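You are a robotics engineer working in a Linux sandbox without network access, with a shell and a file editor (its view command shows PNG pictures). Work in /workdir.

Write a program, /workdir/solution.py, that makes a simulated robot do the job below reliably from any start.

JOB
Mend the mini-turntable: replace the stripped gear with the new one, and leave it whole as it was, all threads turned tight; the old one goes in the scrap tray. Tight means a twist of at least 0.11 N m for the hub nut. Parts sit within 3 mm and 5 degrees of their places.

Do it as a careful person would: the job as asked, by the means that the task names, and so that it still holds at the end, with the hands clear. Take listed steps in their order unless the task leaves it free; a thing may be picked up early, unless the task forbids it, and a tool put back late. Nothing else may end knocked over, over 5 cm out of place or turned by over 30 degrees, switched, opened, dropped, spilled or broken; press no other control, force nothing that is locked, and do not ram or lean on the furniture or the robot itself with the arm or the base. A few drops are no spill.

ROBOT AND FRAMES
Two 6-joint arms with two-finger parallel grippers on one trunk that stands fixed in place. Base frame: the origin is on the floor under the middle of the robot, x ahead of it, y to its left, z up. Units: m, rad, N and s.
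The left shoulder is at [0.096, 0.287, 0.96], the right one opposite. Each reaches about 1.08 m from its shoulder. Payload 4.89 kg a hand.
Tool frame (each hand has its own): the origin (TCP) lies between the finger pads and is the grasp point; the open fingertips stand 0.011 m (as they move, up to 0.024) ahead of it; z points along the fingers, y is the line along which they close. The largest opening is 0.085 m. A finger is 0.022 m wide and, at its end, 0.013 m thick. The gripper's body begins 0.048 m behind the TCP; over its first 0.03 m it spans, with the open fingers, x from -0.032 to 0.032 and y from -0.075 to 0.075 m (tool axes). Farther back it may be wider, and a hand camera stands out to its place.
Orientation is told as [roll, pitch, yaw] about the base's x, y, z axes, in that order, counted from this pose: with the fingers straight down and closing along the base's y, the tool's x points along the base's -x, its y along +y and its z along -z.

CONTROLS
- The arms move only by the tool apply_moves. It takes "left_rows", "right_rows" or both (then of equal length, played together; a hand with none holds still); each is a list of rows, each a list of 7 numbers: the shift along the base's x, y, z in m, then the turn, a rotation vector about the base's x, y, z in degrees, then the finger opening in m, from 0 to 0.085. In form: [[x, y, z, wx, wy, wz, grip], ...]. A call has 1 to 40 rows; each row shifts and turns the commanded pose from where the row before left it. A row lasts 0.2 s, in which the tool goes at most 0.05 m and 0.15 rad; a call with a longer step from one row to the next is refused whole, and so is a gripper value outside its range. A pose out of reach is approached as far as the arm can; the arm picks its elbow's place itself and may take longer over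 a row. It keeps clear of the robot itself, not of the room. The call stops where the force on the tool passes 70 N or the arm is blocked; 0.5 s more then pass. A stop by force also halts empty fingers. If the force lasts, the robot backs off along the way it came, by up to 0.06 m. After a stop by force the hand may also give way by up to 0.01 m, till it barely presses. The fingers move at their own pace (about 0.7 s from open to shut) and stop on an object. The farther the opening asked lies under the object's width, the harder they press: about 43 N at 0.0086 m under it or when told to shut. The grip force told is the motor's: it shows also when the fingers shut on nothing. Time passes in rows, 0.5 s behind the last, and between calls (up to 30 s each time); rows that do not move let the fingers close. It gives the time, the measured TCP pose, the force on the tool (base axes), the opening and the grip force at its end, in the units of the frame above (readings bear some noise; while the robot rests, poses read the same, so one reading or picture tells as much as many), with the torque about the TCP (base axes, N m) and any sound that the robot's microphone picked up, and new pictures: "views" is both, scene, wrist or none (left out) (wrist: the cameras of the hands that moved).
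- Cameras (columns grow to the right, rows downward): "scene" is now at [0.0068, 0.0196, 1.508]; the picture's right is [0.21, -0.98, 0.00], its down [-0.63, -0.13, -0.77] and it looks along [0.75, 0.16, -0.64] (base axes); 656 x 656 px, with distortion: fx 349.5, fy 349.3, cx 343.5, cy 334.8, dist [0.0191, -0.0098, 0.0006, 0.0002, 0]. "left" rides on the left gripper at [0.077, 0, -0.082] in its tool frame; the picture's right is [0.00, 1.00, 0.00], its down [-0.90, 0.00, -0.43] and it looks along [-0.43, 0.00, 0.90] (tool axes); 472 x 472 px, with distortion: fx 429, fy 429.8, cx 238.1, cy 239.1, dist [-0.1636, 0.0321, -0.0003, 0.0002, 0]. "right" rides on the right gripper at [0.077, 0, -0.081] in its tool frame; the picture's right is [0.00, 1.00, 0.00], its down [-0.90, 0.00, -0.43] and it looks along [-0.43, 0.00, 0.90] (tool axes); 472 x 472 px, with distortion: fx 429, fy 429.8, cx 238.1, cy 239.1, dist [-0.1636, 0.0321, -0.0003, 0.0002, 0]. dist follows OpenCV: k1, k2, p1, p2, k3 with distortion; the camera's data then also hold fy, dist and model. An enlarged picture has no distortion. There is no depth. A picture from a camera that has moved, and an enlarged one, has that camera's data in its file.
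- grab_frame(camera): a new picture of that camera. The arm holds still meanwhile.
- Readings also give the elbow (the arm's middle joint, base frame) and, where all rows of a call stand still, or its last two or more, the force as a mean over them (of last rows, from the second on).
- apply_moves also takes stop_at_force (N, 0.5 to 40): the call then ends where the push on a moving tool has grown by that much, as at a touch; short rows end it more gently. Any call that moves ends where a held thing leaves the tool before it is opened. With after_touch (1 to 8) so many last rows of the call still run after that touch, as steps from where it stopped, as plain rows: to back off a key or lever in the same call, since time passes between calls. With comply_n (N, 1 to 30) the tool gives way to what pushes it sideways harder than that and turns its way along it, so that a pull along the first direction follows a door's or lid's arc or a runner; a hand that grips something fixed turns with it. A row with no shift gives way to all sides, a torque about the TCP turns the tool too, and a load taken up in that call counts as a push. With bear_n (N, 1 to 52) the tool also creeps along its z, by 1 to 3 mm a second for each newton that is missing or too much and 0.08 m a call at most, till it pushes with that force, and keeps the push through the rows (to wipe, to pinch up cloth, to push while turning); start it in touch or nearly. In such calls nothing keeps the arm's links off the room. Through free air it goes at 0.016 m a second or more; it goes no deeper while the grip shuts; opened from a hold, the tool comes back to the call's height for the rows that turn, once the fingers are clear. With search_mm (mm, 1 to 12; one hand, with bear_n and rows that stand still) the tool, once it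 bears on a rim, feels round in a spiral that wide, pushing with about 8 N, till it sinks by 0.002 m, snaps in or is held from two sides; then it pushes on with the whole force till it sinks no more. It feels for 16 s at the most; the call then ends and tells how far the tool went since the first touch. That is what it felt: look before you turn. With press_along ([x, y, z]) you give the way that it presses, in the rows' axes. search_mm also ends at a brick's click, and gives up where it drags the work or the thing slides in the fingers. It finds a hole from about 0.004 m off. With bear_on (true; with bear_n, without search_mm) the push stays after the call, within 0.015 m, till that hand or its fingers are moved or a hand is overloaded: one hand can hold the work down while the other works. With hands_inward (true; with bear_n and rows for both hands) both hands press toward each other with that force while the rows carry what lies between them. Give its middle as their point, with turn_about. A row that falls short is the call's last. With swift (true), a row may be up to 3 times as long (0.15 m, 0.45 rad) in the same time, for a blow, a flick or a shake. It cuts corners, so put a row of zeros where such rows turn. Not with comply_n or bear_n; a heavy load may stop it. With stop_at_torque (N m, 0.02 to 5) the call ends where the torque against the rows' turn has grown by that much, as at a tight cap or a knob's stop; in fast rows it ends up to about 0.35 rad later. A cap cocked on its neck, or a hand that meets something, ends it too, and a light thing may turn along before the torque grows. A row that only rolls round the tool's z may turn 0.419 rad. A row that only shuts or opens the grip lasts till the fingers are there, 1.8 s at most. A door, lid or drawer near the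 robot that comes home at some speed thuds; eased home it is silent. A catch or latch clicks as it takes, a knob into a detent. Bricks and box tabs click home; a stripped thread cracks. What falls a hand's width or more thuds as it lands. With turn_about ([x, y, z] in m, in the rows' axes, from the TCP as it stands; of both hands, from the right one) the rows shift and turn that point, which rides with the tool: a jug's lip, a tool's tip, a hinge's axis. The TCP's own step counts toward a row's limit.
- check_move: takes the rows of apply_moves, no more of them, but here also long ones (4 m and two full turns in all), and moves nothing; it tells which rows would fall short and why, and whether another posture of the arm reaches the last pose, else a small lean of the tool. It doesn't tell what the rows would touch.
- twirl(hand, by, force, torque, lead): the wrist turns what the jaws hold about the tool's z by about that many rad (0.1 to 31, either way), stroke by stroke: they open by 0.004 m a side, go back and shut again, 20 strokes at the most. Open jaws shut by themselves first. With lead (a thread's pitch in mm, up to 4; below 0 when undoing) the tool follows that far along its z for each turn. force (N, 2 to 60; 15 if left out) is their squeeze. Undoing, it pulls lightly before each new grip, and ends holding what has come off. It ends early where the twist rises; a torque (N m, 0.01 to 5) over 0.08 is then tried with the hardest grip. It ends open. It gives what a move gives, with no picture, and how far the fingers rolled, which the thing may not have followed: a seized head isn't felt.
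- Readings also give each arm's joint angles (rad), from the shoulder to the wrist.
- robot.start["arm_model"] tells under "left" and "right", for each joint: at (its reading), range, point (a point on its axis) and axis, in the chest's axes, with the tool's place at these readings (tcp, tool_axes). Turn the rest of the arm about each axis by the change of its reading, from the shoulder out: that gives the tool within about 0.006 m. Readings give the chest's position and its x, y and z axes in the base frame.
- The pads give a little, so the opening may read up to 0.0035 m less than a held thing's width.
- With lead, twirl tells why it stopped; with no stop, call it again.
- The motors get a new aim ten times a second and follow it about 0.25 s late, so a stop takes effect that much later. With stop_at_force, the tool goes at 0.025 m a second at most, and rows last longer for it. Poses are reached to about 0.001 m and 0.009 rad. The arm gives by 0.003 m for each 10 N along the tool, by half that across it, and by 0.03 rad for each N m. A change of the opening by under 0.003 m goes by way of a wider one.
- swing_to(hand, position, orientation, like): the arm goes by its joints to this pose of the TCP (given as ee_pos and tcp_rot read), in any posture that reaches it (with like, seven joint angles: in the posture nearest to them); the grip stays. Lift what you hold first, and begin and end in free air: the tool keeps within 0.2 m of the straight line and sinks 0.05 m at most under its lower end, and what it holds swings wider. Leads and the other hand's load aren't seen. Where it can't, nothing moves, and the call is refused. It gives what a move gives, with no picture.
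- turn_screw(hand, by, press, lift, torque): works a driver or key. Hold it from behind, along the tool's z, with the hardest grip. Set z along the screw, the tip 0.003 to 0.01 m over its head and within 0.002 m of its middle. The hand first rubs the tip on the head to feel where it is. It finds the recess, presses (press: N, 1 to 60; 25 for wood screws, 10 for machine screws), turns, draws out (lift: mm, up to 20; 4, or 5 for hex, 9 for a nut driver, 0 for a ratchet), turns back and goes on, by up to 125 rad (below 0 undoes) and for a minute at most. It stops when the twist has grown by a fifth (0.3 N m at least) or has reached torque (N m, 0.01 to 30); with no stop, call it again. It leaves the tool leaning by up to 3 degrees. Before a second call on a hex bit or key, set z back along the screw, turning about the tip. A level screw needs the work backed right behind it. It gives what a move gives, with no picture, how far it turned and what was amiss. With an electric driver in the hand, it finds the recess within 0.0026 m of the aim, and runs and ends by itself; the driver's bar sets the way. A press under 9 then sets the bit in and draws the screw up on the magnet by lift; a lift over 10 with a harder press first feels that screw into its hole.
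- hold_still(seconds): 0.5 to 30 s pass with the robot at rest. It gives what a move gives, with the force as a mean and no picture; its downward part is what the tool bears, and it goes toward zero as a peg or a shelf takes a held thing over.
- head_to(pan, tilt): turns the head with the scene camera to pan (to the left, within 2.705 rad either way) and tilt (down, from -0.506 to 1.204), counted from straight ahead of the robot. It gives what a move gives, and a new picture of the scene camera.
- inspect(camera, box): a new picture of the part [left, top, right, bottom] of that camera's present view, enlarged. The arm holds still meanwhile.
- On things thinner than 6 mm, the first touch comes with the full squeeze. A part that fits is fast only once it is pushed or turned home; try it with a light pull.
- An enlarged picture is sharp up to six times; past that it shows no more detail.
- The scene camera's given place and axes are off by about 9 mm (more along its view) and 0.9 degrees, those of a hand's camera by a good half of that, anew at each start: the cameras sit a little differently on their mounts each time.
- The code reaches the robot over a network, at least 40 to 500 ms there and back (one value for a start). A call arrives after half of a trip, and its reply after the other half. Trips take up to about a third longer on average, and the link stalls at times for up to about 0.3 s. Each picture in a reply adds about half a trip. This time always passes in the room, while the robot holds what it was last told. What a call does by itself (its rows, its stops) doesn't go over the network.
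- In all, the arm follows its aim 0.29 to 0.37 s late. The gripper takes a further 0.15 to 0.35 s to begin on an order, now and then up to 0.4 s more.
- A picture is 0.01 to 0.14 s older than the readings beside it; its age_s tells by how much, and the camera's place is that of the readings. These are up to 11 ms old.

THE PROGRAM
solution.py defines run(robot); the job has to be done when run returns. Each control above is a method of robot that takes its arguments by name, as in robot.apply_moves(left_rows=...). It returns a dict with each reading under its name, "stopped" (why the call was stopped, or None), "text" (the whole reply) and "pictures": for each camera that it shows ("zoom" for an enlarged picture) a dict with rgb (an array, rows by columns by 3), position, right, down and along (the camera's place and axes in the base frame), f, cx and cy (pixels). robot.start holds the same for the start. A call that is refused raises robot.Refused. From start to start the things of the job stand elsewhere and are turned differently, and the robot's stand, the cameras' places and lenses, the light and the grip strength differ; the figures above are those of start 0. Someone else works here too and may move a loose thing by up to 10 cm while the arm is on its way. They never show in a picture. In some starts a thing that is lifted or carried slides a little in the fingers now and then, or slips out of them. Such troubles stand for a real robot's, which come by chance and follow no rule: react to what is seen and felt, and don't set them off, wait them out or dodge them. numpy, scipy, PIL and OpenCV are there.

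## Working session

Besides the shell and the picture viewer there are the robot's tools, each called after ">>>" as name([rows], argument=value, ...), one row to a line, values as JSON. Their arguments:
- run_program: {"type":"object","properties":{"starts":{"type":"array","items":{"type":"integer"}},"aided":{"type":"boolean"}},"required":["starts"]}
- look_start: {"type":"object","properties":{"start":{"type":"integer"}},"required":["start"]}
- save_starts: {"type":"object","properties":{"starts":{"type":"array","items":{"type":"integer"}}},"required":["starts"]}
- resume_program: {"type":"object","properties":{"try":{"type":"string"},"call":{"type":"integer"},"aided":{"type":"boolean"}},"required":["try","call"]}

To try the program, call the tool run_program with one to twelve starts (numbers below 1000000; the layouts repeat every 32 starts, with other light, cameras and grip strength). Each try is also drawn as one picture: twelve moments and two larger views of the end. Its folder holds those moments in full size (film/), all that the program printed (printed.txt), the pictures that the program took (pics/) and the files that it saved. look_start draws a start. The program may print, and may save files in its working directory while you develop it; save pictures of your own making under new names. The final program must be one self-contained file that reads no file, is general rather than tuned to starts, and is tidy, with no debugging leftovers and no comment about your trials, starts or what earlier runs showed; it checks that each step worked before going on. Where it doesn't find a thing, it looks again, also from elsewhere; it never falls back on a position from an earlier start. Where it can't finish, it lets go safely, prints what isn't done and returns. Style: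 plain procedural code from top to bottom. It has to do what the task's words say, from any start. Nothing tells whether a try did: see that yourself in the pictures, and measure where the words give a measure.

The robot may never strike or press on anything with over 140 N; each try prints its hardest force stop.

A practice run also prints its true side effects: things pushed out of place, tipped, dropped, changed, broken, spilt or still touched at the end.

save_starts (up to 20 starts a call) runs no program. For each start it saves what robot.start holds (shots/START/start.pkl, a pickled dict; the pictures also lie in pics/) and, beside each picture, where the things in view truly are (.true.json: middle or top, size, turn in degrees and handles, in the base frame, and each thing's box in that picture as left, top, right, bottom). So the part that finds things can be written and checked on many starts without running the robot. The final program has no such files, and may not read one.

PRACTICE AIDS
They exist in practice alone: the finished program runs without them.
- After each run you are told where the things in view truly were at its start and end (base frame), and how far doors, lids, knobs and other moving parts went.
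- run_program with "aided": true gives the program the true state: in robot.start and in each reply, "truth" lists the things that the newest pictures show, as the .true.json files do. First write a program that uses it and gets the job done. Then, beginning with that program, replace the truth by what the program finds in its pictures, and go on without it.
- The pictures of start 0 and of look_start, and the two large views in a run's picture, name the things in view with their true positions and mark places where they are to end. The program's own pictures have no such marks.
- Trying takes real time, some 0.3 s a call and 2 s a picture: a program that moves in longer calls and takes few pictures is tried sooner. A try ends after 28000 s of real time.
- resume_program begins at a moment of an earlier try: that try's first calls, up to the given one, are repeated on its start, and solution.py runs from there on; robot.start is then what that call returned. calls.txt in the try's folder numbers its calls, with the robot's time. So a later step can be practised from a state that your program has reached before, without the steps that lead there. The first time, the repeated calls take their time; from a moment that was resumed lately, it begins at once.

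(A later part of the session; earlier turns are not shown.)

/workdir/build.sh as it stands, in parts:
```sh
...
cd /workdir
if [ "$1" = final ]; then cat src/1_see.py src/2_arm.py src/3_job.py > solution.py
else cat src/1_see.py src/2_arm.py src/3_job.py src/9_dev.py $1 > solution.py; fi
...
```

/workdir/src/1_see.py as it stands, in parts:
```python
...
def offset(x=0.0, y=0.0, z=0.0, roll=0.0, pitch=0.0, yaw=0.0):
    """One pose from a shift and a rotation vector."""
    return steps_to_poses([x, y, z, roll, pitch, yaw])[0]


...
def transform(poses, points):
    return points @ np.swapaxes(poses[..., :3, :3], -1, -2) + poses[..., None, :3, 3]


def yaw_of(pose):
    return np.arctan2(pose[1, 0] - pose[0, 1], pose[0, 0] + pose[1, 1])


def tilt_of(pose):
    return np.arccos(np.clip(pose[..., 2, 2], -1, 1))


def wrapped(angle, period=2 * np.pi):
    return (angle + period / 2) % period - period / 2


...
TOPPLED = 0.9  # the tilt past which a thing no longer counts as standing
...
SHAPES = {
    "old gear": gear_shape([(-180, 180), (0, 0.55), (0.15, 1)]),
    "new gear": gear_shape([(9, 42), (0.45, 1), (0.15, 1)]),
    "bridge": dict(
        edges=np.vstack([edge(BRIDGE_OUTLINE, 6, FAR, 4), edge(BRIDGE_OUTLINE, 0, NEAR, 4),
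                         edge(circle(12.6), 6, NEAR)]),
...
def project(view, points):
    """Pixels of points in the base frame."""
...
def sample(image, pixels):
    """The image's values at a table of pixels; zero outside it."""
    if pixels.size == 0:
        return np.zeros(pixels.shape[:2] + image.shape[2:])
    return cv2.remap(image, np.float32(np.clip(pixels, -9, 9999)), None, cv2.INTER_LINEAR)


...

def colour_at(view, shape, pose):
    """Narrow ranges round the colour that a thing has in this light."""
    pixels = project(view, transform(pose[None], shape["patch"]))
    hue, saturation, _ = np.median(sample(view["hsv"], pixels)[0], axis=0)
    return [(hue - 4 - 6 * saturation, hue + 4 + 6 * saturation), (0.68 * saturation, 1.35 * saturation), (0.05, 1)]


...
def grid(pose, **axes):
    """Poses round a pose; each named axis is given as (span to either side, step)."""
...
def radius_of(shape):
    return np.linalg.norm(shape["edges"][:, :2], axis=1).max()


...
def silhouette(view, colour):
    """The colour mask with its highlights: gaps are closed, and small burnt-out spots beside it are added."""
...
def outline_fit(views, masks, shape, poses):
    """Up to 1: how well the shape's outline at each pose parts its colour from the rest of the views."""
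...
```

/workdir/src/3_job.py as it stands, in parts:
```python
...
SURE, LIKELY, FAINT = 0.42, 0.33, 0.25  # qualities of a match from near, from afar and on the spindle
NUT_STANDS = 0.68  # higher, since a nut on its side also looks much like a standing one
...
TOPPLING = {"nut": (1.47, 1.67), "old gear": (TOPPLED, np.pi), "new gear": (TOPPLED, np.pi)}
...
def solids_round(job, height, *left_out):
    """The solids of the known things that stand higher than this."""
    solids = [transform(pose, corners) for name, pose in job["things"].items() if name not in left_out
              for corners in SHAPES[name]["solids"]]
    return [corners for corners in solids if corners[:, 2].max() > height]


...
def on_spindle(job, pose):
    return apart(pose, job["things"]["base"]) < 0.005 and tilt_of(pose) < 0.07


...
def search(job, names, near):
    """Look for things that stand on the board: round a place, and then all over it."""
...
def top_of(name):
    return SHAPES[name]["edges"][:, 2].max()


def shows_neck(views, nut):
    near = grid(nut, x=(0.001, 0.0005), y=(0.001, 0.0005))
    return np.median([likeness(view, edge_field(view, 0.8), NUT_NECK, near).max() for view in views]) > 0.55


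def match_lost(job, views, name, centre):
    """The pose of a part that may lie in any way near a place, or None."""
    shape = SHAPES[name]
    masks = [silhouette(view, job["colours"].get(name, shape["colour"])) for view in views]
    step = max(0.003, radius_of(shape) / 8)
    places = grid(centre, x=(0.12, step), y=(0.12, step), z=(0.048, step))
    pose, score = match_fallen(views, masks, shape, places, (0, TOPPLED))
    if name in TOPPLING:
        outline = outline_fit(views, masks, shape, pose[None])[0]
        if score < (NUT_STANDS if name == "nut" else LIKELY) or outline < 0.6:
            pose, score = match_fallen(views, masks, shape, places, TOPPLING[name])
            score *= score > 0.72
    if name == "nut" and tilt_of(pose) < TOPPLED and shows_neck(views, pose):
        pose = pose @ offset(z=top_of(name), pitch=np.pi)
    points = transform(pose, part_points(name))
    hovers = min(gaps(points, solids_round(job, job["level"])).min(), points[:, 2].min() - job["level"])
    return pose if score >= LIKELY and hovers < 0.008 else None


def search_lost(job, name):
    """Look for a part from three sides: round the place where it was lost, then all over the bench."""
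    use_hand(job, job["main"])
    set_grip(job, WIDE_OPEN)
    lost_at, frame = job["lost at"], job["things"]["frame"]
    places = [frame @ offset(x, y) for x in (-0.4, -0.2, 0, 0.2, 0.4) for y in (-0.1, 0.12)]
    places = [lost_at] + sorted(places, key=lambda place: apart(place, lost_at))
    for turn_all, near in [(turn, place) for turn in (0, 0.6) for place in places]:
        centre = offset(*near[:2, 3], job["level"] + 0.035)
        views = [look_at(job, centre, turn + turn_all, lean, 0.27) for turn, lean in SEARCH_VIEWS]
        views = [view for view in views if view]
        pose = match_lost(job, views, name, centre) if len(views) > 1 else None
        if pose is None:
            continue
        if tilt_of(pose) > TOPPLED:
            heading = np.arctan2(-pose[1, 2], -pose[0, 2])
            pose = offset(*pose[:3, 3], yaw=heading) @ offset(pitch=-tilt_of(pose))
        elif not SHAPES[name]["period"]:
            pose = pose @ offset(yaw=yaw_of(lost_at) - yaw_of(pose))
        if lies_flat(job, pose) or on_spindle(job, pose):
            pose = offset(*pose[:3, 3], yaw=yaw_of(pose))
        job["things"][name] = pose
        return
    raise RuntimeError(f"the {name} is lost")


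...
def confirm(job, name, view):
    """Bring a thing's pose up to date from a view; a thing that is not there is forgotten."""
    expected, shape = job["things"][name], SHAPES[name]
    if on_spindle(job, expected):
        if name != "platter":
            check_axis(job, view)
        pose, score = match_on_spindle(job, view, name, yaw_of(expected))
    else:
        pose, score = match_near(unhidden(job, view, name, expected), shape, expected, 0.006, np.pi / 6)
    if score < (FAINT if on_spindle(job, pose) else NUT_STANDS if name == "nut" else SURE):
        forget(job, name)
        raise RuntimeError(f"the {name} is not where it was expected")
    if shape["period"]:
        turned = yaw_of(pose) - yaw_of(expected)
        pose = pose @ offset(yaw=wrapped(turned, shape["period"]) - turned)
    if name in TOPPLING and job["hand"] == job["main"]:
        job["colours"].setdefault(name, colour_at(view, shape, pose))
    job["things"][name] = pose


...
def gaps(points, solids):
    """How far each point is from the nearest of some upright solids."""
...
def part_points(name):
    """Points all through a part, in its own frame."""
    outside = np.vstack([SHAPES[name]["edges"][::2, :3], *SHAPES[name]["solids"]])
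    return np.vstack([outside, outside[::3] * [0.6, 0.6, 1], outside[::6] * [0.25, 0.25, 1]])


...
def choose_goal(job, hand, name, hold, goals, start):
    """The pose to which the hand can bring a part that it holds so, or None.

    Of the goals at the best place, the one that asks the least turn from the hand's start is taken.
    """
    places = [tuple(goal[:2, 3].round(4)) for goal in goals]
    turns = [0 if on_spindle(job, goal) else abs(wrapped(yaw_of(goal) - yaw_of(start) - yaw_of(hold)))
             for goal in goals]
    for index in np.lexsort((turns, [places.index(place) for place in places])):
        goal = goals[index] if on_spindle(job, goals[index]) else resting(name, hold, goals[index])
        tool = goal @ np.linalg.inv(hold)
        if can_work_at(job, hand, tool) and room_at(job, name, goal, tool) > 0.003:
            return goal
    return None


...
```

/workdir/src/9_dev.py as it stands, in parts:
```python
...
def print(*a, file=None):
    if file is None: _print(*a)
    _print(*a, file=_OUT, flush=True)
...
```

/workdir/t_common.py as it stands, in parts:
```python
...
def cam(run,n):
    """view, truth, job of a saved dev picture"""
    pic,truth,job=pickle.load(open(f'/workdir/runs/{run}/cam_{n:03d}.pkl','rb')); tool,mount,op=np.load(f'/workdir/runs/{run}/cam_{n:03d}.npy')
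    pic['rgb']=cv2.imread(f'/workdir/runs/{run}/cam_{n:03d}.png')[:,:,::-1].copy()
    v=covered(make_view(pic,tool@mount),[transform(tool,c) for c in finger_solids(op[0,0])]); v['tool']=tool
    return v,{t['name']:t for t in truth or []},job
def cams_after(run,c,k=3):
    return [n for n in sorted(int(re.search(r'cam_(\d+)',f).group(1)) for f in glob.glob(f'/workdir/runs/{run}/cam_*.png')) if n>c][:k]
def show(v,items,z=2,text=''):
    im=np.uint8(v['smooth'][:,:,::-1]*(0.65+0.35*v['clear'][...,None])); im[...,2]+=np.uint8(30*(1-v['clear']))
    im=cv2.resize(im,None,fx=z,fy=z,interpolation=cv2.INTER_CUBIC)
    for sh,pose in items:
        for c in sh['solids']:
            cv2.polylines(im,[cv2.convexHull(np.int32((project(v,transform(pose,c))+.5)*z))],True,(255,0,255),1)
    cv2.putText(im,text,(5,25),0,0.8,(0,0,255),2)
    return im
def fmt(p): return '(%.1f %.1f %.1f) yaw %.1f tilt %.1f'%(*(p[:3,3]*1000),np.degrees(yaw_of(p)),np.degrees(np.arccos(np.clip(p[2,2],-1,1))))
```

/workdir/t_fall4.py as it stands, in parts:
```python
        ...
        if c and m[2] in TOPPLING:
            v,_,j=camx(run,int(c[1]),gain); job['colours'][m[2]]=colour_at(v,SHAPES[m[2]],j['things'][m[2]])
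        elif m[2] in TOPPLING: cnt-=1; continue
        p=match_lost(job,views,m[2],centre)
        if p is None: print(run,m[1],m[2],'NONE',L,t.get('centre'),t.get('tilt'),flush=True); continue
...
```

View /workdir/m_a.png

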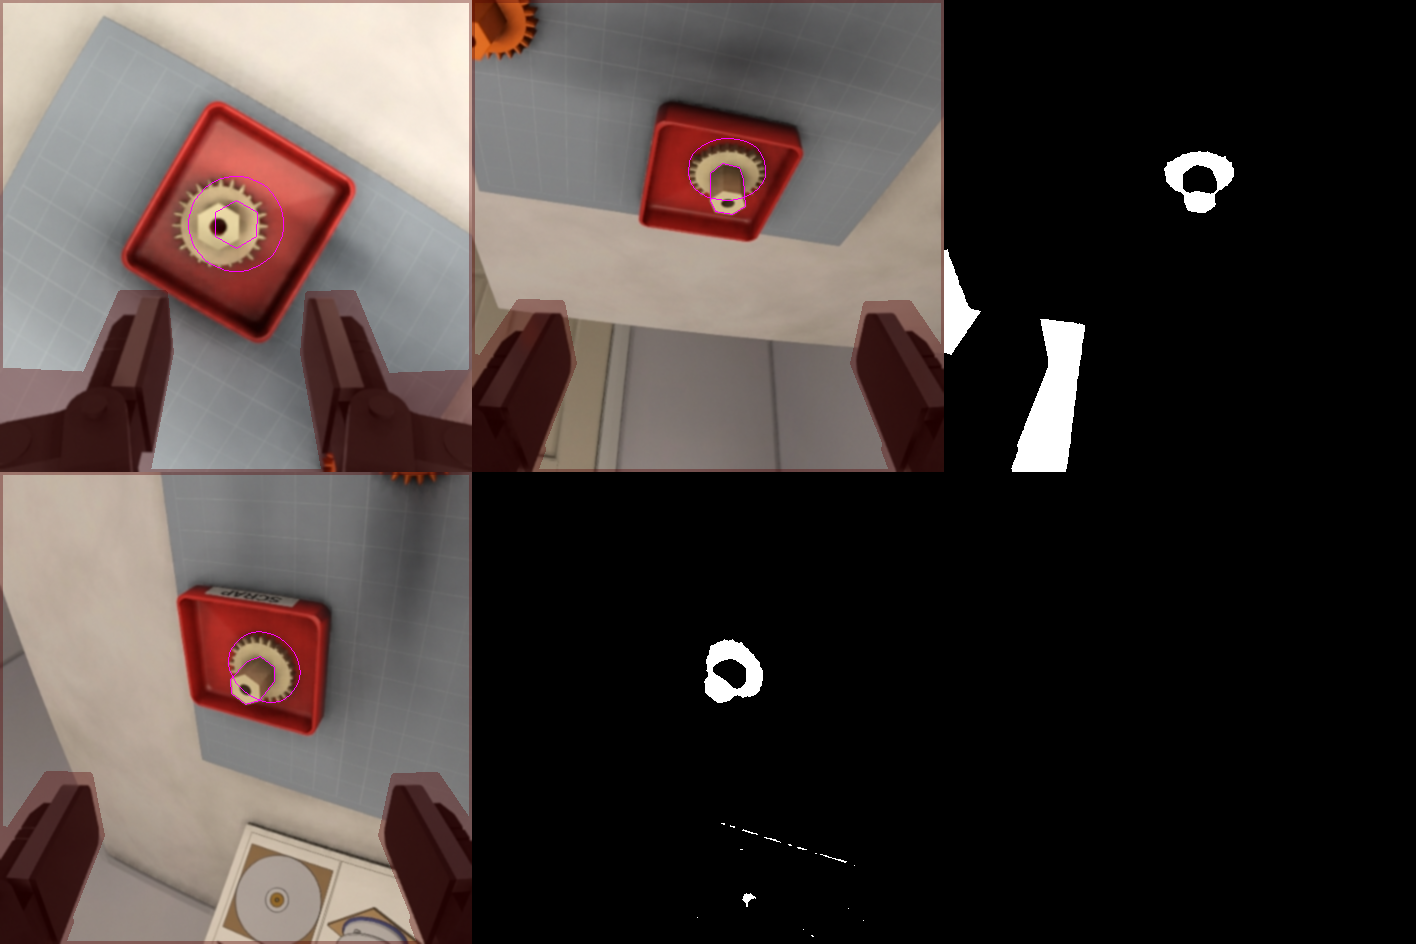

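```bash
cd /workdir && cat t_false.py | head -40; python3 - <<'EOF'
import glob,re
rows=[]
for f in sorted(glob.glob('/workdir/runs/*/log.txt')):
    cur=None
    for l in open(f):
        m=re.search(r'FALLEN (nut|old gear|new gear|ring|bridge|platter)',l)
        if m: cur=m[1]; A=[]
        m=re.search(r'any way \((.*?)\) yaw \S+ (?:tilt (\S+) )?(\S+)',l)
        if m and cur: A.append((float(m[2] or 0),float(m[3])))
        m=re.search(r'found (.*?) \(.*TRUE.*tilt (\S+)',l)
        if m and cur and 'gear' in cur and A: rows.append((f.split('/')[-2],cur,m[2],A[-2:])); cur=None
for r in rows: print(*r)
EOF
```

```text
from t_stress import *
rng=np.random.default_rng(1); Q=[]; bad=0; n_ok=0
for f in sorted(glob.glob('runs/03[123]*/log.txt'))+sorted(glob.glob('runs/025*/log.txt')):
    run=f.split('/')[1]
    for l in open(f):
        m=re.match(r'\[(\d+) \d+s\]\s+confirm (old gear|tray) True',l)
        if not m or not os.path.exists(f'runs/{run}/cam_{int(m[1]):03d}.pkl'): continue
        name=m[2]
        for c in ('x1.55','blue','blue1.4','green'):
            v,job=camx(run,int(m[1]),CONDS[c])
            try: confirm(job,name,v); n_ok+=1
            except RuntimeError: print('FAIL',run,m[1],name,c,flush=True)
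        v,job=camx(run,int(m[1]),(1,1,1)); e=job['things'][name]
        if on_spindle(job,e) or name=='tray': continue
        for k in range(3):
            a=rng.uniform(0,7); r=rng.uniform(0.012,0.07); g=offset(r*np.cos(a),r*np.sin(a))@e
            p,q=match_near(unhidden(job,v,name,g),SHAPES[name],g,0.006,np.pi/6)
            if apart(p,e)>0.004: Q.append((round(float(q),2),round(r*1000)))
print(n_ok,'confirmed;',len(Q),'absent, highest',sorted(Q)[-12:])
022_start11 new gear 0 [(0.2, 0.56)]
022_start12 old gear 0 [(61.3, 0.41)]
022_start12 old gear 0 [(54.2, 0.38)]
022_start16 old gear 25 [(73.2, 0.43)]
022_start16 old gear 25 [(78.3, 0.46)]
022_start16 old gear 25 [(80.5, 0.41)]
022_start16 old gear 25 [(86.3, 0.43)]
022_start16 old gear 25 [(76.7, 0.47)]
022_start16 old gear 25 [(24.8, 0.55)]
022_start16 old gear 12 [(59.4, 0.66)]
022_start16 old gear 12 [(64.6, 0.47)]
022_start6 old gear 3 [(57.6, 0.33), (63.0, 0.38)]
022_start6 old gear 3 [(58.2, 0.56)]
022_start6 old gear 3 [(72.5, 0.61)]
022_start6 old gear 3 [(81.8, 0.53)]
022_start6 old gear 3 [(61.4, 0.6)]
022_start6 old gear 3 [(83.9, 0.56)]
022_start6 old gear 3 [(59.3, 0.59)]
022_start6 old gear 3 [(84.3, 0.55)]
022_start6 old gear 3 [(60.3, 0.58)]
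022_start7 new gear 16 [(15.8, 0.62)]
022_start7 new gear 0 [(0.2, 0.62)]
022_start9 old gear 0 [(61.5, 0.47)]
022_start9 old gear 0 [(59.6, 0.64)]
022_start9 old gear 0 [(78.2, 0.62)]
022_start9 old gear 0 [(59.4, 0.61)]
022_start9 old gear 0 [(74.1, 0.6)]
022_start9 old gear 0 [(79.0, 0.61)]
022_start9 old gear 0 [(59.0, 0.63)]
022_start9 old gear 0 [(76.9, 0.57)]
022_start9 old gear 0 [(75.0, 0.58)]
023_start12 new gear 122 [(52.2, 0.13), (120.0, 1.0)]
023_start12 new gear 122 [(51.8, 0.11), (121.3, 1.0)]
023_start17 new gear 123 [(52.1, 0.16), (120.1, 1.0)]
023_start17 new gear 123 [(53.9, 0.13), (119.5, 1.0)]
023_start17 new gear 123 [(50.4, 0.15), (120.3, 1.0)]
023_start17 new gear 123 [(49.6, 0.12), (119.0, 1.0)]
023_start17 new gear 123 [(54.3, 0.13), (119.2, 1.0)]
023_start17 new gear 123 [(54.3, 0.13), (121.2, 1.0)]
023_start17 new gear 123 [(49.9, 0.16), (119.6, 1.0)]
023_start17 new gear 123 [(52.5, 0.14), (118.9, 1.0)]
023_start17 new gear 123 [(53.8, 0.15), (120.6, 1.0)]
023_start17 new gear 123 [(50.1, 0.13), (120.9, 1.0)]
023_start17 new gear 123 [(51.6, 0.14), (120.7, 1.0)]
023_start17 new gear 123 [(49.9, 0.13), (119.8, 1.0)]
023_start17 new gear 123 [(50.7, 0.14), (120.3, 1.0)]
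023_start17 new gear 123 [(54.5, 0.13), (119.2, 1.0)]
023_start17 new gear 123 [(49.9, 0.13), (119.5, 1.0)]
023_start20 new gear 122 [(45.6, 0.08), (121.0, 1.0)]
023_start20 new gear 123 [(46.8, 0.07), (120.5, 1.0)]
023_start20 new gear 123 [(49.7, 0.08), (120.0, 1.0)]
023_start20 new gear 123 [(22.2, 0.06), (120.5, 1.0)]
023_start20 new gear 123 [(21.5, 0.08), (121.2, 1.0)]
023_start20 new gear 123 [(22.4, 0.08), (121.7, 1.0)]
023_start20 new gear 123 [(20.6, 0.09), (122.8, 1.0)]
023_start20 new gear 123 [(22.0, 0.08), (120.9, 1.0)]
023_start20 new gear 123 [(48.9, 0.07), (121.6, 1.0)]
023_start20 new gear 123 [(22.3, 0.06), (122.2, 1.0)]
023_start20 new gear 123 [(17.6, 0.05), (121.9, 1.0)]
023_start20 new gear 123 [(22.2, 0.06), (123.3, 1.0)]
023_start20 new gear 123 [(49.7, 0.06), (120.2, 1.0)]
023_start20 new gear 123 [(22.5, 0.07), (119.2, 1.0)]
023_start20 new gear 123 [(16.5, 0.07), (122.3, 1.0)]
023_start29 new gear 123 [(45.9, 0.13), (123.1, 1.0)]
023_start29 new gear 123 [(42.0, 0.12), (121.2, 1.0)]
023_start29 new gear 123 [(51.5, 0.15), (119.7, 1.0)]
023_start29 new gear 123 [(42.7, 0.12), (121.7, 1.0)]
023_start29 new gear 123 [(53.0, 0.16), (121.3, 1.0)]
023_start29 new gear 123 [(54.2, 0.18), (119.7, 1.0)]
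023_start29 new gear 123 [(40.9, 0.12), (120.2, 1.0)]
023_start29 new gear 123 [(54.0, 0.19), (119.5, 1.0)]
023_start29 new gear 123 [(53.7, 0.16), (120.7, 1.0)]
023_start29 new gear 123 [(53.6, 0.17), (121.4, 1.0)]
023_start29 new gear 123 [(52.7, 0.15), (120.2, 1.0)]
023_start29 new gear 123 [(43.2, 0.13), (121.1, 1.0)]
023_start29 new gear 123 [(54.1, 0.15), (120.6, 1.0)]
023_start29 new gear 123 [(53.7, 0.16), (120.3, 1.0)]
023_start29 new gear 123 [(53.8, 0.16), (119.8, 1.0)]
024_start12 new gear 0 [(0.1, 0.6)]
024_start12 new gear 123 [(54.9, 0.15), (115.5, 1.0)]
024_start12 new gear 0 [(0.1, 0.61)]
024_start12 new gear 123 [(41.2, 0.12), (117.9, 1.0)]
024_start12 new gear 0 [(0.1, 0.61)]
024_start13 new gear 121 [(56.2, 0.19), (119.1, 1.0)]
024_start13 new gear 0 [(0.3, 0.62)]
024_start13 new gear 122 [(49.3, 0.12), (119.0, 1.0)]
024_start13 new gear 0 [(0.3, 0.61)]
024_start13 new gear 123 [(49.9, 0.04), (121.3, 1.0)]
024_start13 new gear 0 [(0.3, 0.6)]
024_start17 new gear 123 [(53.9, 0.16), (121.0, 1.0)]
024_start17 new gear 0 [(0.3, 0.58)]
024_start17 new gear 0 [(0.3, 0.63)]
024_start17 new gear 123 [(50.9, 0.05), (120.1, 1.0)]
024_start17 new gear 0 [(0.1, 0.6)]
024_start20 new gear 123 [(51.0, 0.08), (121.6, 1.0)]
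024_start20 new gear 0 [(0.2, 0.61)]
024_start20 new gear 123 [(52.5, 0.11), (120.7, 1.0)]
024_start20 new gear 0 [(0.2, 0.6)]
024_start20 new gear 122 [(48.9, 0.13), (119.9, 1.0)]
024_start20 new gear 0 [(0.1, 0.59)]
024_start29 new gear 123 [(53.6, 0.19), (121.6, 1.0)]
024_start29 new gear 0 [(0.2, 0.58)]
024_start29 new gear 122 [(45.1, 0.11), (120.1, 1.0)]
024_start29 new gear 0 [(0.2, 0.59)]
024_start29 new gear 123 [(54.5, 0.19), (121.3, 1.0)]
024_start29 new gear 0 [(0.1, 0.59)]
024_start3 new gear 123 [(22.6, 0.04), (116.2, 1.0)]
024_start3 new gear 0 [(0.1, 0.57)]
024_start3 new gear 0 [(0.2, 0.56)]
024_start3 new gear 122 [(44.9, 0.11), (119.1, 1.0)]
024_start3 new gear 0 [(0.2, 0.57)]
024_start4 new gear 123 [(54.4, 0.22), (121.9, 1.0)]
024_start4 new gear 0 [(0.4, 0.56)]
024_start4 new gear 122 [(50.4, 0.11), (119.5, 1.0)]
024_start4 new gear 0 [(0.1, 0.59)]
024_start4 new gear 122 [(44.9, 0.18), (119.1, 1.0)]
024_start4 new gear 0 [(0.0, 0.59)]
024_start7 new gear 123 [(53.9, 0.17), (120.8, 1.0)]
024_start7 new gear 0 [(0.2, 0.59)]
024_start7 new gear 123 [(21.1, 0.09), (120.5, 1.0)]
024_start7 new gear 0 [(0.1, 0.6)]
024_start7 new gear 123 [(20.7, 0.05), (119.2, 1.0)]
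024_start7 new gear 0 [(0.2, 0.6)]
025_start1 old gear 0 [(0.0, 0.61)]
025_start10 old gear 15 [(14.9, 0.59)]
025_start10 new gear 32 [(31.8, 0.61)]
025_start14 new gear 0 [(0.2, 0.6)]
025_start14 new gear 0 [(0.2, 0.56)]
025_start15 new gear 0 [(0.2, 0.61)]
025_start15 new gear 10 [(10.3, 0.58)]
025_start21 old gear 0 [(0.5, 0.65)]
025_start23 old gear 0 [(0.3, 0.57)]
025_start23 new gear 0 [(0.2, 0.62)]
025_start23 new gear 0 [(0.3, 0.61)]
025_start27 old gear 0 [(0.3, 0.56)]
025_start9 old gear 0 [(0.2, 0.61)]
029_start1048 new gear 0 [(0.3, 0.62)]
032_start19 old gear 0 [(0.0, 0.6)]
039_start12 new gear 0 [(0.1, 0.62)]
039_start17 new gear 123 [(54.9, 0.18), (125.3, 0.92)]
039_start17 new gear 123 [(54.6, 0.16), (124.6, 0.95)]
039_start17 new gear 0 [(0.1, 0.59)]
039_start17 new gear 122 [(30.7, 0.08), (122.9, 0.94)]
039_start17 new gear 104 [(29.4, 0.17), (106.7, 0.91)]
039_start17 new gear 123 [(53.6, 0.16), (123.7, 0.98)]
039_start17 new gear 123 [(54.1, 0.19), (123.1, 0.98)]
039_start17 new gear 123 [(53.8, 0.18), (125.5, 0.96)]
039_start17 new gear 123 [(54.6, 0.2), (126.7, 0.95)]
039_start17 new gear 122 [(55.3, 0.14), (120.1, 0.98)]
039_start17 new gear 122 [(56.2, 0.16), (124.2, 0.95)]
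039_start17 new gear 0 [(0.1, 0.61)]
039_start4 new gear 122 [(40.2, 0.09), (123.6, 0.93)]
039_start4 new gear 121 [(52.0, 0.07), (122.3, 0.94)]
039_start4 new gear 0 [(0.1, 0.63)]
040_start22 new gear 123 [(55.3, 0.17), (124.1, 0.94)]
040_start22 new gear 0 [(0.2, 0.59)]
040_start22 new gear 121 [(51.1, 0.03), (122.3, 0.94)]
040_start22 new gear 123 [(55.8, 0.12), (122.7, 0.95)]
040_start22 new gear 123 [(54.0, 0.16), (126.3, 0.92)]
040_start22 new gear 0 [(0.1, 0.62)]
040_start22 new gear 122 [(43.1, 0.16), (122.3, 0.96)]
040_start22 new gear 109 [(53.9, 0.0), (109.8, 0.87)]
040_start22 new gear 123 [(50.3, 0.04), (125.4, 0.96)]
040_start22 new gear 0 [(0.2, 0.61)]
040_start4 new gear 122 [(48.0, 0.16), (123.7, 0.94)]
040_start4 new gear 110 [(21.9, 0.13), (114.6, 0.76)]
040_start4 new gear 123 [(54.0, 0.18), (129.0, 0.96)]
040_start4 new gear 0 [(0.1, 0.63)]
040_start4 new gear 123 [(42.6, 0.12), (125.6, 0.94)]
040_start4 new gear 122 [(51.3, 0.15), (122.6, 0.92)]
040_start4 new gear 123 [(53.7, 0.11), (123.4, 0.98)]
040_start4 new gear 123 [(54.8, 0.23), (123.4, 0.98)]
040_start4 new gear 123 [(53.9, 0.21), (125.1, 0.98)]
040_start4 new gear 123 [(55.2, 0.22), (124.1, 0.97)]
040_start4 new gear 123 [(52.6, 0.11), (124.8, 0.97)]
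040_start4 new gear 123 [(53.6, 0.17), (124.2, 0.97)]
040_start4 new gear 123 [(54.2, 0.19), (125.1, 0.98)]
040_start4 new gear 0 [(0.1, 0.61)]
040_start4 new gear 122 [(50.5, 0.13), (123.1, 0.91)]
040_start4 new gear 123 [(53.5, 0.25), (125.3, 0.83)]
040_start4 new gear 123 [(54.9, 0.18), (123.8, 0.97)]
040_start4 new gear 123 [(54.5, 0.2), (123.8, 0.96)]
040_start4 new gear 0 [(0.1, 0.62)]
```

```bash
cd /workdir && python3 - <<'EOF'
p='src/1_see.py'; s=open(p).read()
s=s.replace('''def colour_at(view, shape, pose):
    """Narrow ranges round the colour that a thing has in this light."""
    pixels = project(view, transform(pose[None], shape["patch"]))
    hue, saturation, _ = np.median(sample(view["hsv"], pixels)[0], axis=0)
    return [(hue - 4 - 6 * saturation, hue + 4 + 6 * saturation), (0.68 * saturation, 1.35 * saturation), (0.05, 1)]
''','''def colours_at(view, shape, pose):
    """Ranges round the colour that a thing has in this light: narrow ones, and wider ones for its shaded sides."""
    pixels = project(view, transform(pose[None], shape["patch"]))
    hue, saturation, _ = np.median(sample(view["hsv"], pixels)[0], axis=0)
    spread = 4 + 6 * saturation
    return [[(hue - k * spread, hue + k * spread), (saturation * 0.68, saturation * 1.35 ** k), (0.05, 1)]
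            for k in (1, 2.5)]
''')
open(p,'w').write(s)
p='src/3_job.py'; s=open(p).read()
a=s.index('def match_lost'); b=s.index('def search_lost')
s=s[:a]+'''def match_lost(job, views, name, centre):
    """The pose of a part that may lie in any way near a place, or None."""
    shape = SHAPES[name]
    step = max(0.003, radius_of(shape) / 8)
    places = grid(centre, x=(0.12, step), y=(0.12, step), z=(0.048, step))
    for colour in job["colours"].get(name, [shape["colour"]]):
        masks = [silhouette(view, colour) for view in views]
        pose, score = match_fallen(views, masks, shape, places, (0, TOPPLED))
        if name in TOPPLING:
            outline = outline_fit(views, masks, shape, pose[None])[0]
            if score < (NUT_STANDS if name == "nut" else LIKELY) or score + outline < 1.05:
                pose, score = match_fallen(views, masks, shape, places, TOPPLING[name])
                score *= score > 0.72
        if name == "nut" and tilt_of(pose) < TOPPLED and shows_neck(views, pose):
            pose = pose @ offset(z=top_of(name), pitch=np.pi)
        points = transform(pose, part_points(name))
        hovers = min(gaps(points, solids_round(job, job["level"])).min(), points[:, 2].min() - job["level"])
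        if score >= LIKELY and hovers < 0.008:
            return pose
    return None


'''+s[b:]
s=s.replace('colour_at(view, shape, pose))','colours_at(view, shape, pose))')
s=s.replace('''    Of the goals at the best place, the one that asks the least turn from the hand's start is taken.
    """
    places = [tuple(goal[:2, 3].round(4)) for goal in goals]
    turns = [0 if on_spindle(job, goal) else abs(wrapped(yaw_of(goal) - yaw_of(start) - yaw_of(hold)))
             for goal in goals]
''','''    Of the goals at the best place, the one that asks the least turn from the hand's start is taken.
    A pinched part gets a quarter turn, so that the next grip can come from another side.
    """
    places = [tuple(goal[:2, 3].round(4)) for goal in goals]
    heading = yaw_of(start) + yaw_of(hold) + np.pi / 2 * (abs(hold[1, 2]) > 0.5)
    turns = [0 if on_spindle(job, goal) else abs(wrapped(yaw_of(goal) - heading)) for goal in goals]
''')
open(p,'w').write(s)
EOF
cat > t_9.py <<'EOF'
from t_common import *
run='040_start9'; name='old gear'; shape=SHAPES[name]
v,t,job=cam(run,91); cols=colours_at(v,shape,job['things'][name]); print(cols)
_mf=match_fallen; _of=outline_fit
def match_fallen(*a):
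    r=_mf(*a); print('   ',fmt(r[0]),round(r[1],2),'outline',_of(*a[:3],r[0][None]).round(2)); return r
ims=[]
for ns in ([142,144],[150,154,156]):
  pass
ns=cams_after(run,136,20); print(ns)
for grp in (ns[:2],ns[2:5],ns[5:8],ns[8:11]):
    V=[cam(run,n) for n in grp]; views=[x[0] for x in V]; job=V[0][2]
    c=np.mean([v['frame'][:3,3]+v['frame'][:3,2]*0.27 for v in views],axis=0)
    for k in (0,1):
        job['colours'][name]=cols[k:k+1]
        p=match_lost(job,views,name,offset(*c[:2],job['level']+0.035)); print(grp,k,None if p is None else fmt(p))
    for v in views[:2]:
        ims.append(np.hstack([show(v,[],1)]+[np.uint8(np.dstack([silhouette(v,c)]*3)*255) for c in cols]))
cv2.imwrite('m_a.png',cv2.resize(np.hstack([np.vstack(ims[:4]),np.vstack(ims[4:])]),None,fx=0.6,fy=0.6))
EOF
python3 t_9.py
```

```text
[[(np.float32(32.93861), np.float32(45.1415)), (np.float32(0.23816377), np.float32(0.4728251)), (0.05, 1)], [(np.float32(23.786442), np.float32(54.293667)), (np.float32(0.23816377), np.float32(0.74165374)), (0.05, 1)]]
[142, 144, 150, 154, 156, 161, 164, 166, 172, 175, 180, 186, 192, 195, 197, 199]
[142, 144] 0 (991.0 -132.1 768.9) yaw -44.9 tilt 0.7
[142, 144] 1 (991.0 -132.1 768.9) yaw 75.1 tilt 0.8
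[150, 154, 156] 0 (991.5 -132.2 768.3) yaw -44.9 tilt 0.6
[150, 154, 156] 1 (991.5 -132.3 768.3) yaw 75.0 tilt 0.6
[161, 164, 166] 0 (991.3 -132.0 768.8) yaw 15.1 tilt 0.6
[161, 164, 166] 1 (991.3 -132.0 768.7) yaw 15.1 tilt 0.6
[172, 175, 180] 0 None
[172, 175, 180] 1 None
```

View /workdir/m_a.png

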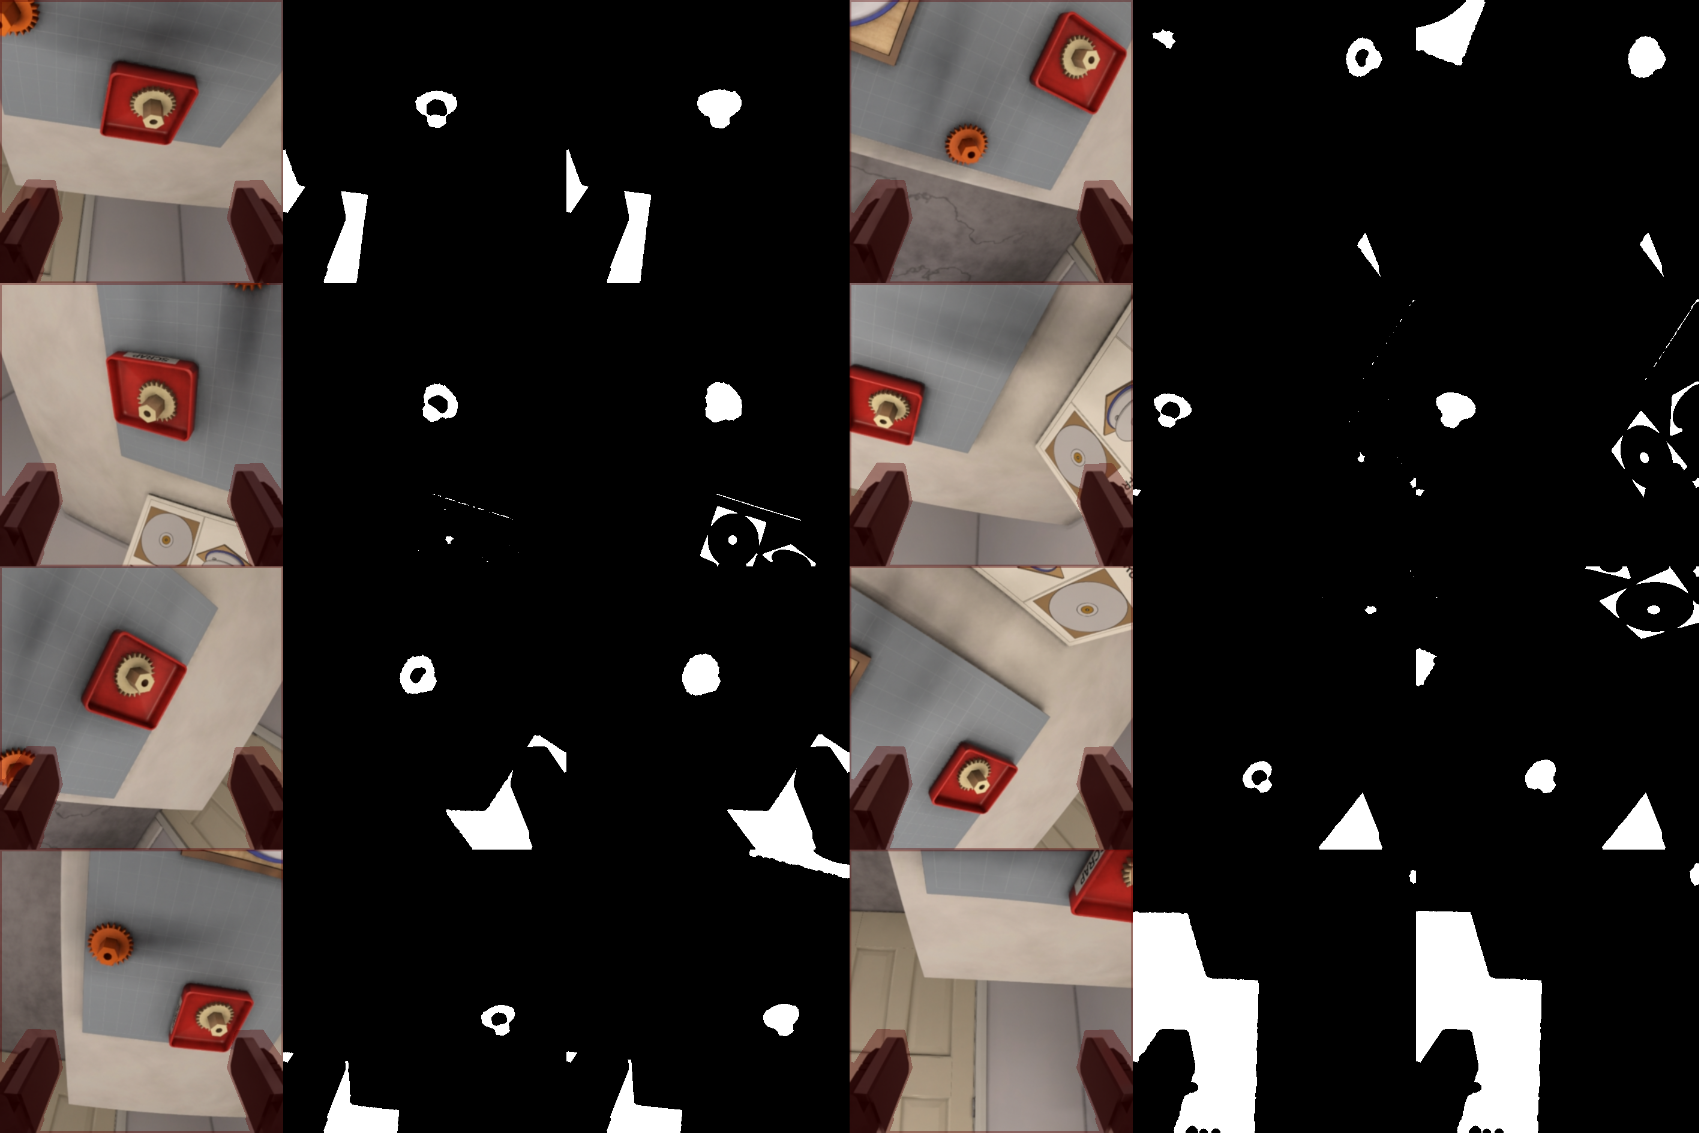

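```bash
cd /workdir && python3 - <<'EOF'
p='src/3_job.py'; s=open(p).read()
a=s.index('def match_lost'); b=s.index('def search_lost')
s=s[:a]+'''def match_lost(job, views, name, centre, colour):
    """The pose of a part that may lie in any way near a place, or None."""
    shape = SHAPES[name]
    masks = [silhouette(view, colour) for view in views]
    step = max(0.003, radius_of(shape) / 8)
    places = grid(centre, x=(0.12, step), y=(0.12, step), z=(0.048, step))
    pose, score = match_fallen(views, masks, shape, places, (0, TOPPLED))
    if name in TOPPLING:
        outline = outline_fit(views, masks, shape, pose[None])[0]
        if score < (NUT_STANDS if name == "nut" else LIKELY) or score + outline < 1.05:
            pose, score = match_fallen(views, masks, shape, places, TOPPLING[name])
            score *= score > 0.72
    if name == "nut" and tilt_of(pose) < TOPPLED and shows_neck(views, pose):
        pose = pose @ offset(z=top_of(name), pitch=np.pi)
    points = transform(pose, part_points(name))
    hovers = min(gaps(points, solids_round(job, job["level"])).min(), points[:, 2].min() - job["level"])
    return pose if score >= LIKELY and hovers < 0.008 else None


'''+s[b:]
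s=s.replace('''    """Look for a part from three sides: round the place where it was lost, then all over the bench."""
''','''    """Look for a part from three sides: round the place where it was lost, then all over the bench.

    A second round looks from other sides and allows for a wider range of colour.
    """
''')
s=s.replace('''    for turn_all, near in [(turn, place) for turn in (0, 0.6) for place in places]:
''','''    rounds = zip((0, 0.6), job["colours"].get(name, 2 * [SHAPES[name]["colour"]]))
    for turn_all, colour, near in [(turn, colour, place) for turn, colour in rounds for place in places]:
''').replace('match_lost(job, views, name, centre) if','match_lost(job, views, name, centre, colour) if')
open(p,'w').write(s)
p='t_fall4.py'; s=open(p).read()
s=s.replace('=colour_at(','=colours_at(').replace("match_lost(job,views,m[2],centre)","match_lost(job,views,m[2],centre,job['colours'].get(m[2],2*[SHAPES[m[2]]['colour']])[int(os.environ.get('K',0))])")
open(p,'w').write(s)
EOF
(MAX=4 timeout 560 python3 t_fall4.py nut '(1,1,1)' '02[3-9]*' '03*' > /tmp/f_nut.txt 2>&1 &  K=1 MAX=2 timeout 560 python3 t_fall4.py gear '(1,1,1)' '022*' '025*' '03*' '040*' > /tmp/f_gear.txt 2>&1; wait); cat /tmp/f_nut.txt /tmp/f_gear.txt
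```

```text
023_start13 63 nut tilt 93 true 90 miss [-1. -1.  1.] [0.47, 'o0.62', 0.85] 41s
023_start13 92 nut tilt 92 true 90 miss [-0. -1.  1.] [0.47, 'o0.65', 0.86] 41s
023_start13 121 nut tilt 89 true 90 miss [-0. -0.  0.] [0.45, 'o0.64', 0.84] 44s
023_start13 139 nut tilt 169 true 180 miss [-1.  1.  0.] [0.88, 'o0.84'] 21s
024_start12 169 nut tilt 95 true 90 miss [1. 1. 0.] [0.53, 'o0.69', 0.81] 40s
024_start12 185 nut tilt 85 true 90 miss [ 0.  1. -1.] [0.51, 'o0.67', 0.84] 38s
024_start12 201 nut tilt 90 true 90 miss [0. 1. 1.] [0.51, 'o0.61', 0.78] 38s
024_start12 217 nut tilt 90 true 90 miss [-0.  1.  1.] [0.51, 'o0.69', 0.83] 39s
024_start13 165 nut tilt 1 true 0 miss [ 0.  0. -0.] [0.92, 'o0.97'] 20s
024_start13 182 nut tilt 3 true 0 miss [ 0.  0. -0.] [0.92, 'o0.97'] 20s
024_start13 201 nut tilt 88 true 90 miss [-1. -0.  2.] [0.61, 'o0.63', 0.84] 40s
024_start17 154 nut tilt 84 true 90 miss [0. 1. 0.] [0.51, 'o0.62', 0.8] 40s
024_start17 168 nut tilt 85 true 90 miss [-1.  1.  1.] [0.58, 'o0.61', 0.79] 40s
024_start3 163 nut tilt 85 true 90 miss [-1.  1. -0.] [0.54, 'o0.56', 0.82] 37s
024_start3 177 nut tilt 85 true 90 miss [-1. -0. -0.] [0.5, 'o0.52', 0.83] 38s
024_start3 194 nut tilt 3 true 0 miss [ 0. -0. -1.] [0.9, 'o0.92'] 20s
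022_start11 138 new gear tilt 0 true 0 miss [-0. -0.  0.] [0.56, 'o1.00'] 19s
022_start12 105 old gear tilt 0 true 0 miss [1. 1. 0.] [0.44, 'o0.84'] 18s
022_start12 120 old gear tilt 0 true 0 miss [ 1.  1. -0.] [0.45, 'o0.83'] 18s
022_start16 94 old gear tilt 25 true 25 miss [ 1. -0.  0.] [0.62, 'o0.77'] 20s
022_start16 104 old gear tilt 25 true 25 miss [ 1. -0.  0.] [0.58, 'o0.81'] 20s
022_start25 155 new gear tilt 125 true 123 miss [-0.  0.  3.] [0.0, 'o0.27', 0.85] 35s
022_start25 196 new gear tilt 127 true 123 miss [-0. -0.  2.] [0.0, 'o0.25', 0.86] 34s
022_start6 104 old gear tilt 3 true 3 miss [ 1.  1. -0.] [0.38, 'o0.72'] 19s
022_start6 120 old gear tilt 3 true 3 miss [ 2.  1. -0.] [0.45, 'o0.82'] 16s
022_start7 117 new gear tilt 16 true 16 miss [0. 0. 0.] [0.63, 'o0.98'] 17s
022_start7 135 new gear tilt 0 true 0 miss [ 0. -1. -1.] [0.62, 'o0.99'] 18s
022_start9 120 old gear tilt 0 true 0 miss [1. 1. 0.] [0.42, 'o0.85'] 17s
022_start9 131 old gear tilt 0 true 0 miss [ 1.  1. -0.] [0.44, 'o0.86'] 17s
025_start1 137 old gear tilt 0 true 0 miss [ 0. -2.  0.] [0.61, 'o0.95'] 17s
025_start10 87 old gear tilt 15 true 15 miss [1. 1. 1.] [0.59, 'o0.79'] 18s
025_start10 143 new gear tilt 32 true 32 miss [-0.  0.  0.] [0.61, 'o0.88'] 17s
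025_start14 164 new gear tilt 0 true 0 miss [-0.  0. -0.] [0.6, 'o0.98'] 17s
025_start14 225 new gear tilt 0 true 0 miss [-0.  0.  0.] [0.56, 'o0.93'] 17s
025_start15 146 new gear tilt 0 true 0 miss [-0.  0. -1.] [0.61, 'o0.99'] 19s
025_start15 163 new gear tilt 10 true 10 miss [ 0. -1.  1.] [0.58, 'o0.98'] 18s
025_start21 116 old gear tilt 0 true 0 miss [ 1.  1. -1.] [0.65, 'o0.95'] 17s
025_start23 116 old gear tilt 0 true 0 miss [1. 1. 0.] [0.57, 'o0.84'] 17s
025_start23 164 new gear tilt 0 true 0 miss [-0. -0.  0.] [0.62, 'o0.99'] 19s
025_start27 129 old gear tilt 0 true 0 miss [ 1.  1. -0.] [0.56, 'o0.90'] 17s
025_start9 187 old gear tilt 0 true 0 miss [ 1.  1. -0.] [0.61, 'o0.98'] 16s
032_start19 127 old gear tilt 0 true 0 miss [ 1.  1. -1.] [0.6, 'o0.94'] 17s
039_start12 142 new gear tilt 0 true 0 miss [-0. -0.  0.] [0.62, 'o0.98'] 17s
039_start17 119 new gear tilt 124 true 123 miss [-0.  1.  0.] [0.17, 'o0.52', 0.91] 31s
```

```bash
cd /workdir && sed -i 's/score + outline < 1.05/score + outline < 0.95/' src/3_job.py && cat > t_9.py <<'EOF'
from t_common import *
run='040_start9'; name='old gear'; shape=SHAPES[name]
v,t,job=cam(run,91); cols=colours_at(v,shape,job['things'][name])
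ims=[]
for grp in ([172,175],[180,186],[172,175,180],[175,180,186]):
    V=[cam(run,n) for n in grp]; views=[x[0] for x in V]; job=V[0][2]
    c=offset(1.08,-0.35,job['level']+0.035); step=0.0032
    for col in cols:
        masks=[silhouette(v,col) for v in views]
        p,s=match_fallen(views,masks,shape,grid(c,x=(0.12,step),y=(0.12,step),z=(0.048,step)),(0,TOPPLED))
        print(grp,fmt(p),round(s,2),outline_fit(views,masks,shape,p[None]).round(2),flush=True)
for n in (172,175,180,186): ims.append(show(cam(run,n)[0],[(shape,offset(1.0816,-0.4084,0.7757))],1))
cv2.imwrite('m_a.png',np.hstack(ims))
EOF
python3 t_9.py
```

```text
[172, 175] (1112.6 -457.3 738.7) yaw -51.0 tilt 22.0 0.59 [-0.24]
[172, 175] (1119.2 -468.9 733.4) yaw -83.3 tilt 22.5 0.62 [-0.23]
[180, 186] (969.8 -427.9 847.3) yaw -48.0 tilt 51.8 0.09 [0.31]
[180, 186] (969.8 -427.9 844.4) yaw -60.2 tilt 51.9 0.09 [0.3]
[172, 175, 180] (1120.9 -469.9 733.7) yaw 102.9 tilt 29.4 0.5 [-0.05]
[172, 175, 180] (1124.7 -468.4 732.8) yaw 138.7 tilt 28.8 0.49 [-0.05]
[175, 180, 186] (1130.9 -451.9 736.8) yaw -80.3 tilt 30.7 0.49 [-0.06]
[175, 180, 186] (1124.7 -463.3 734.7) yaw 66.0 tilt 30.1 0.5 [-0.11]
```

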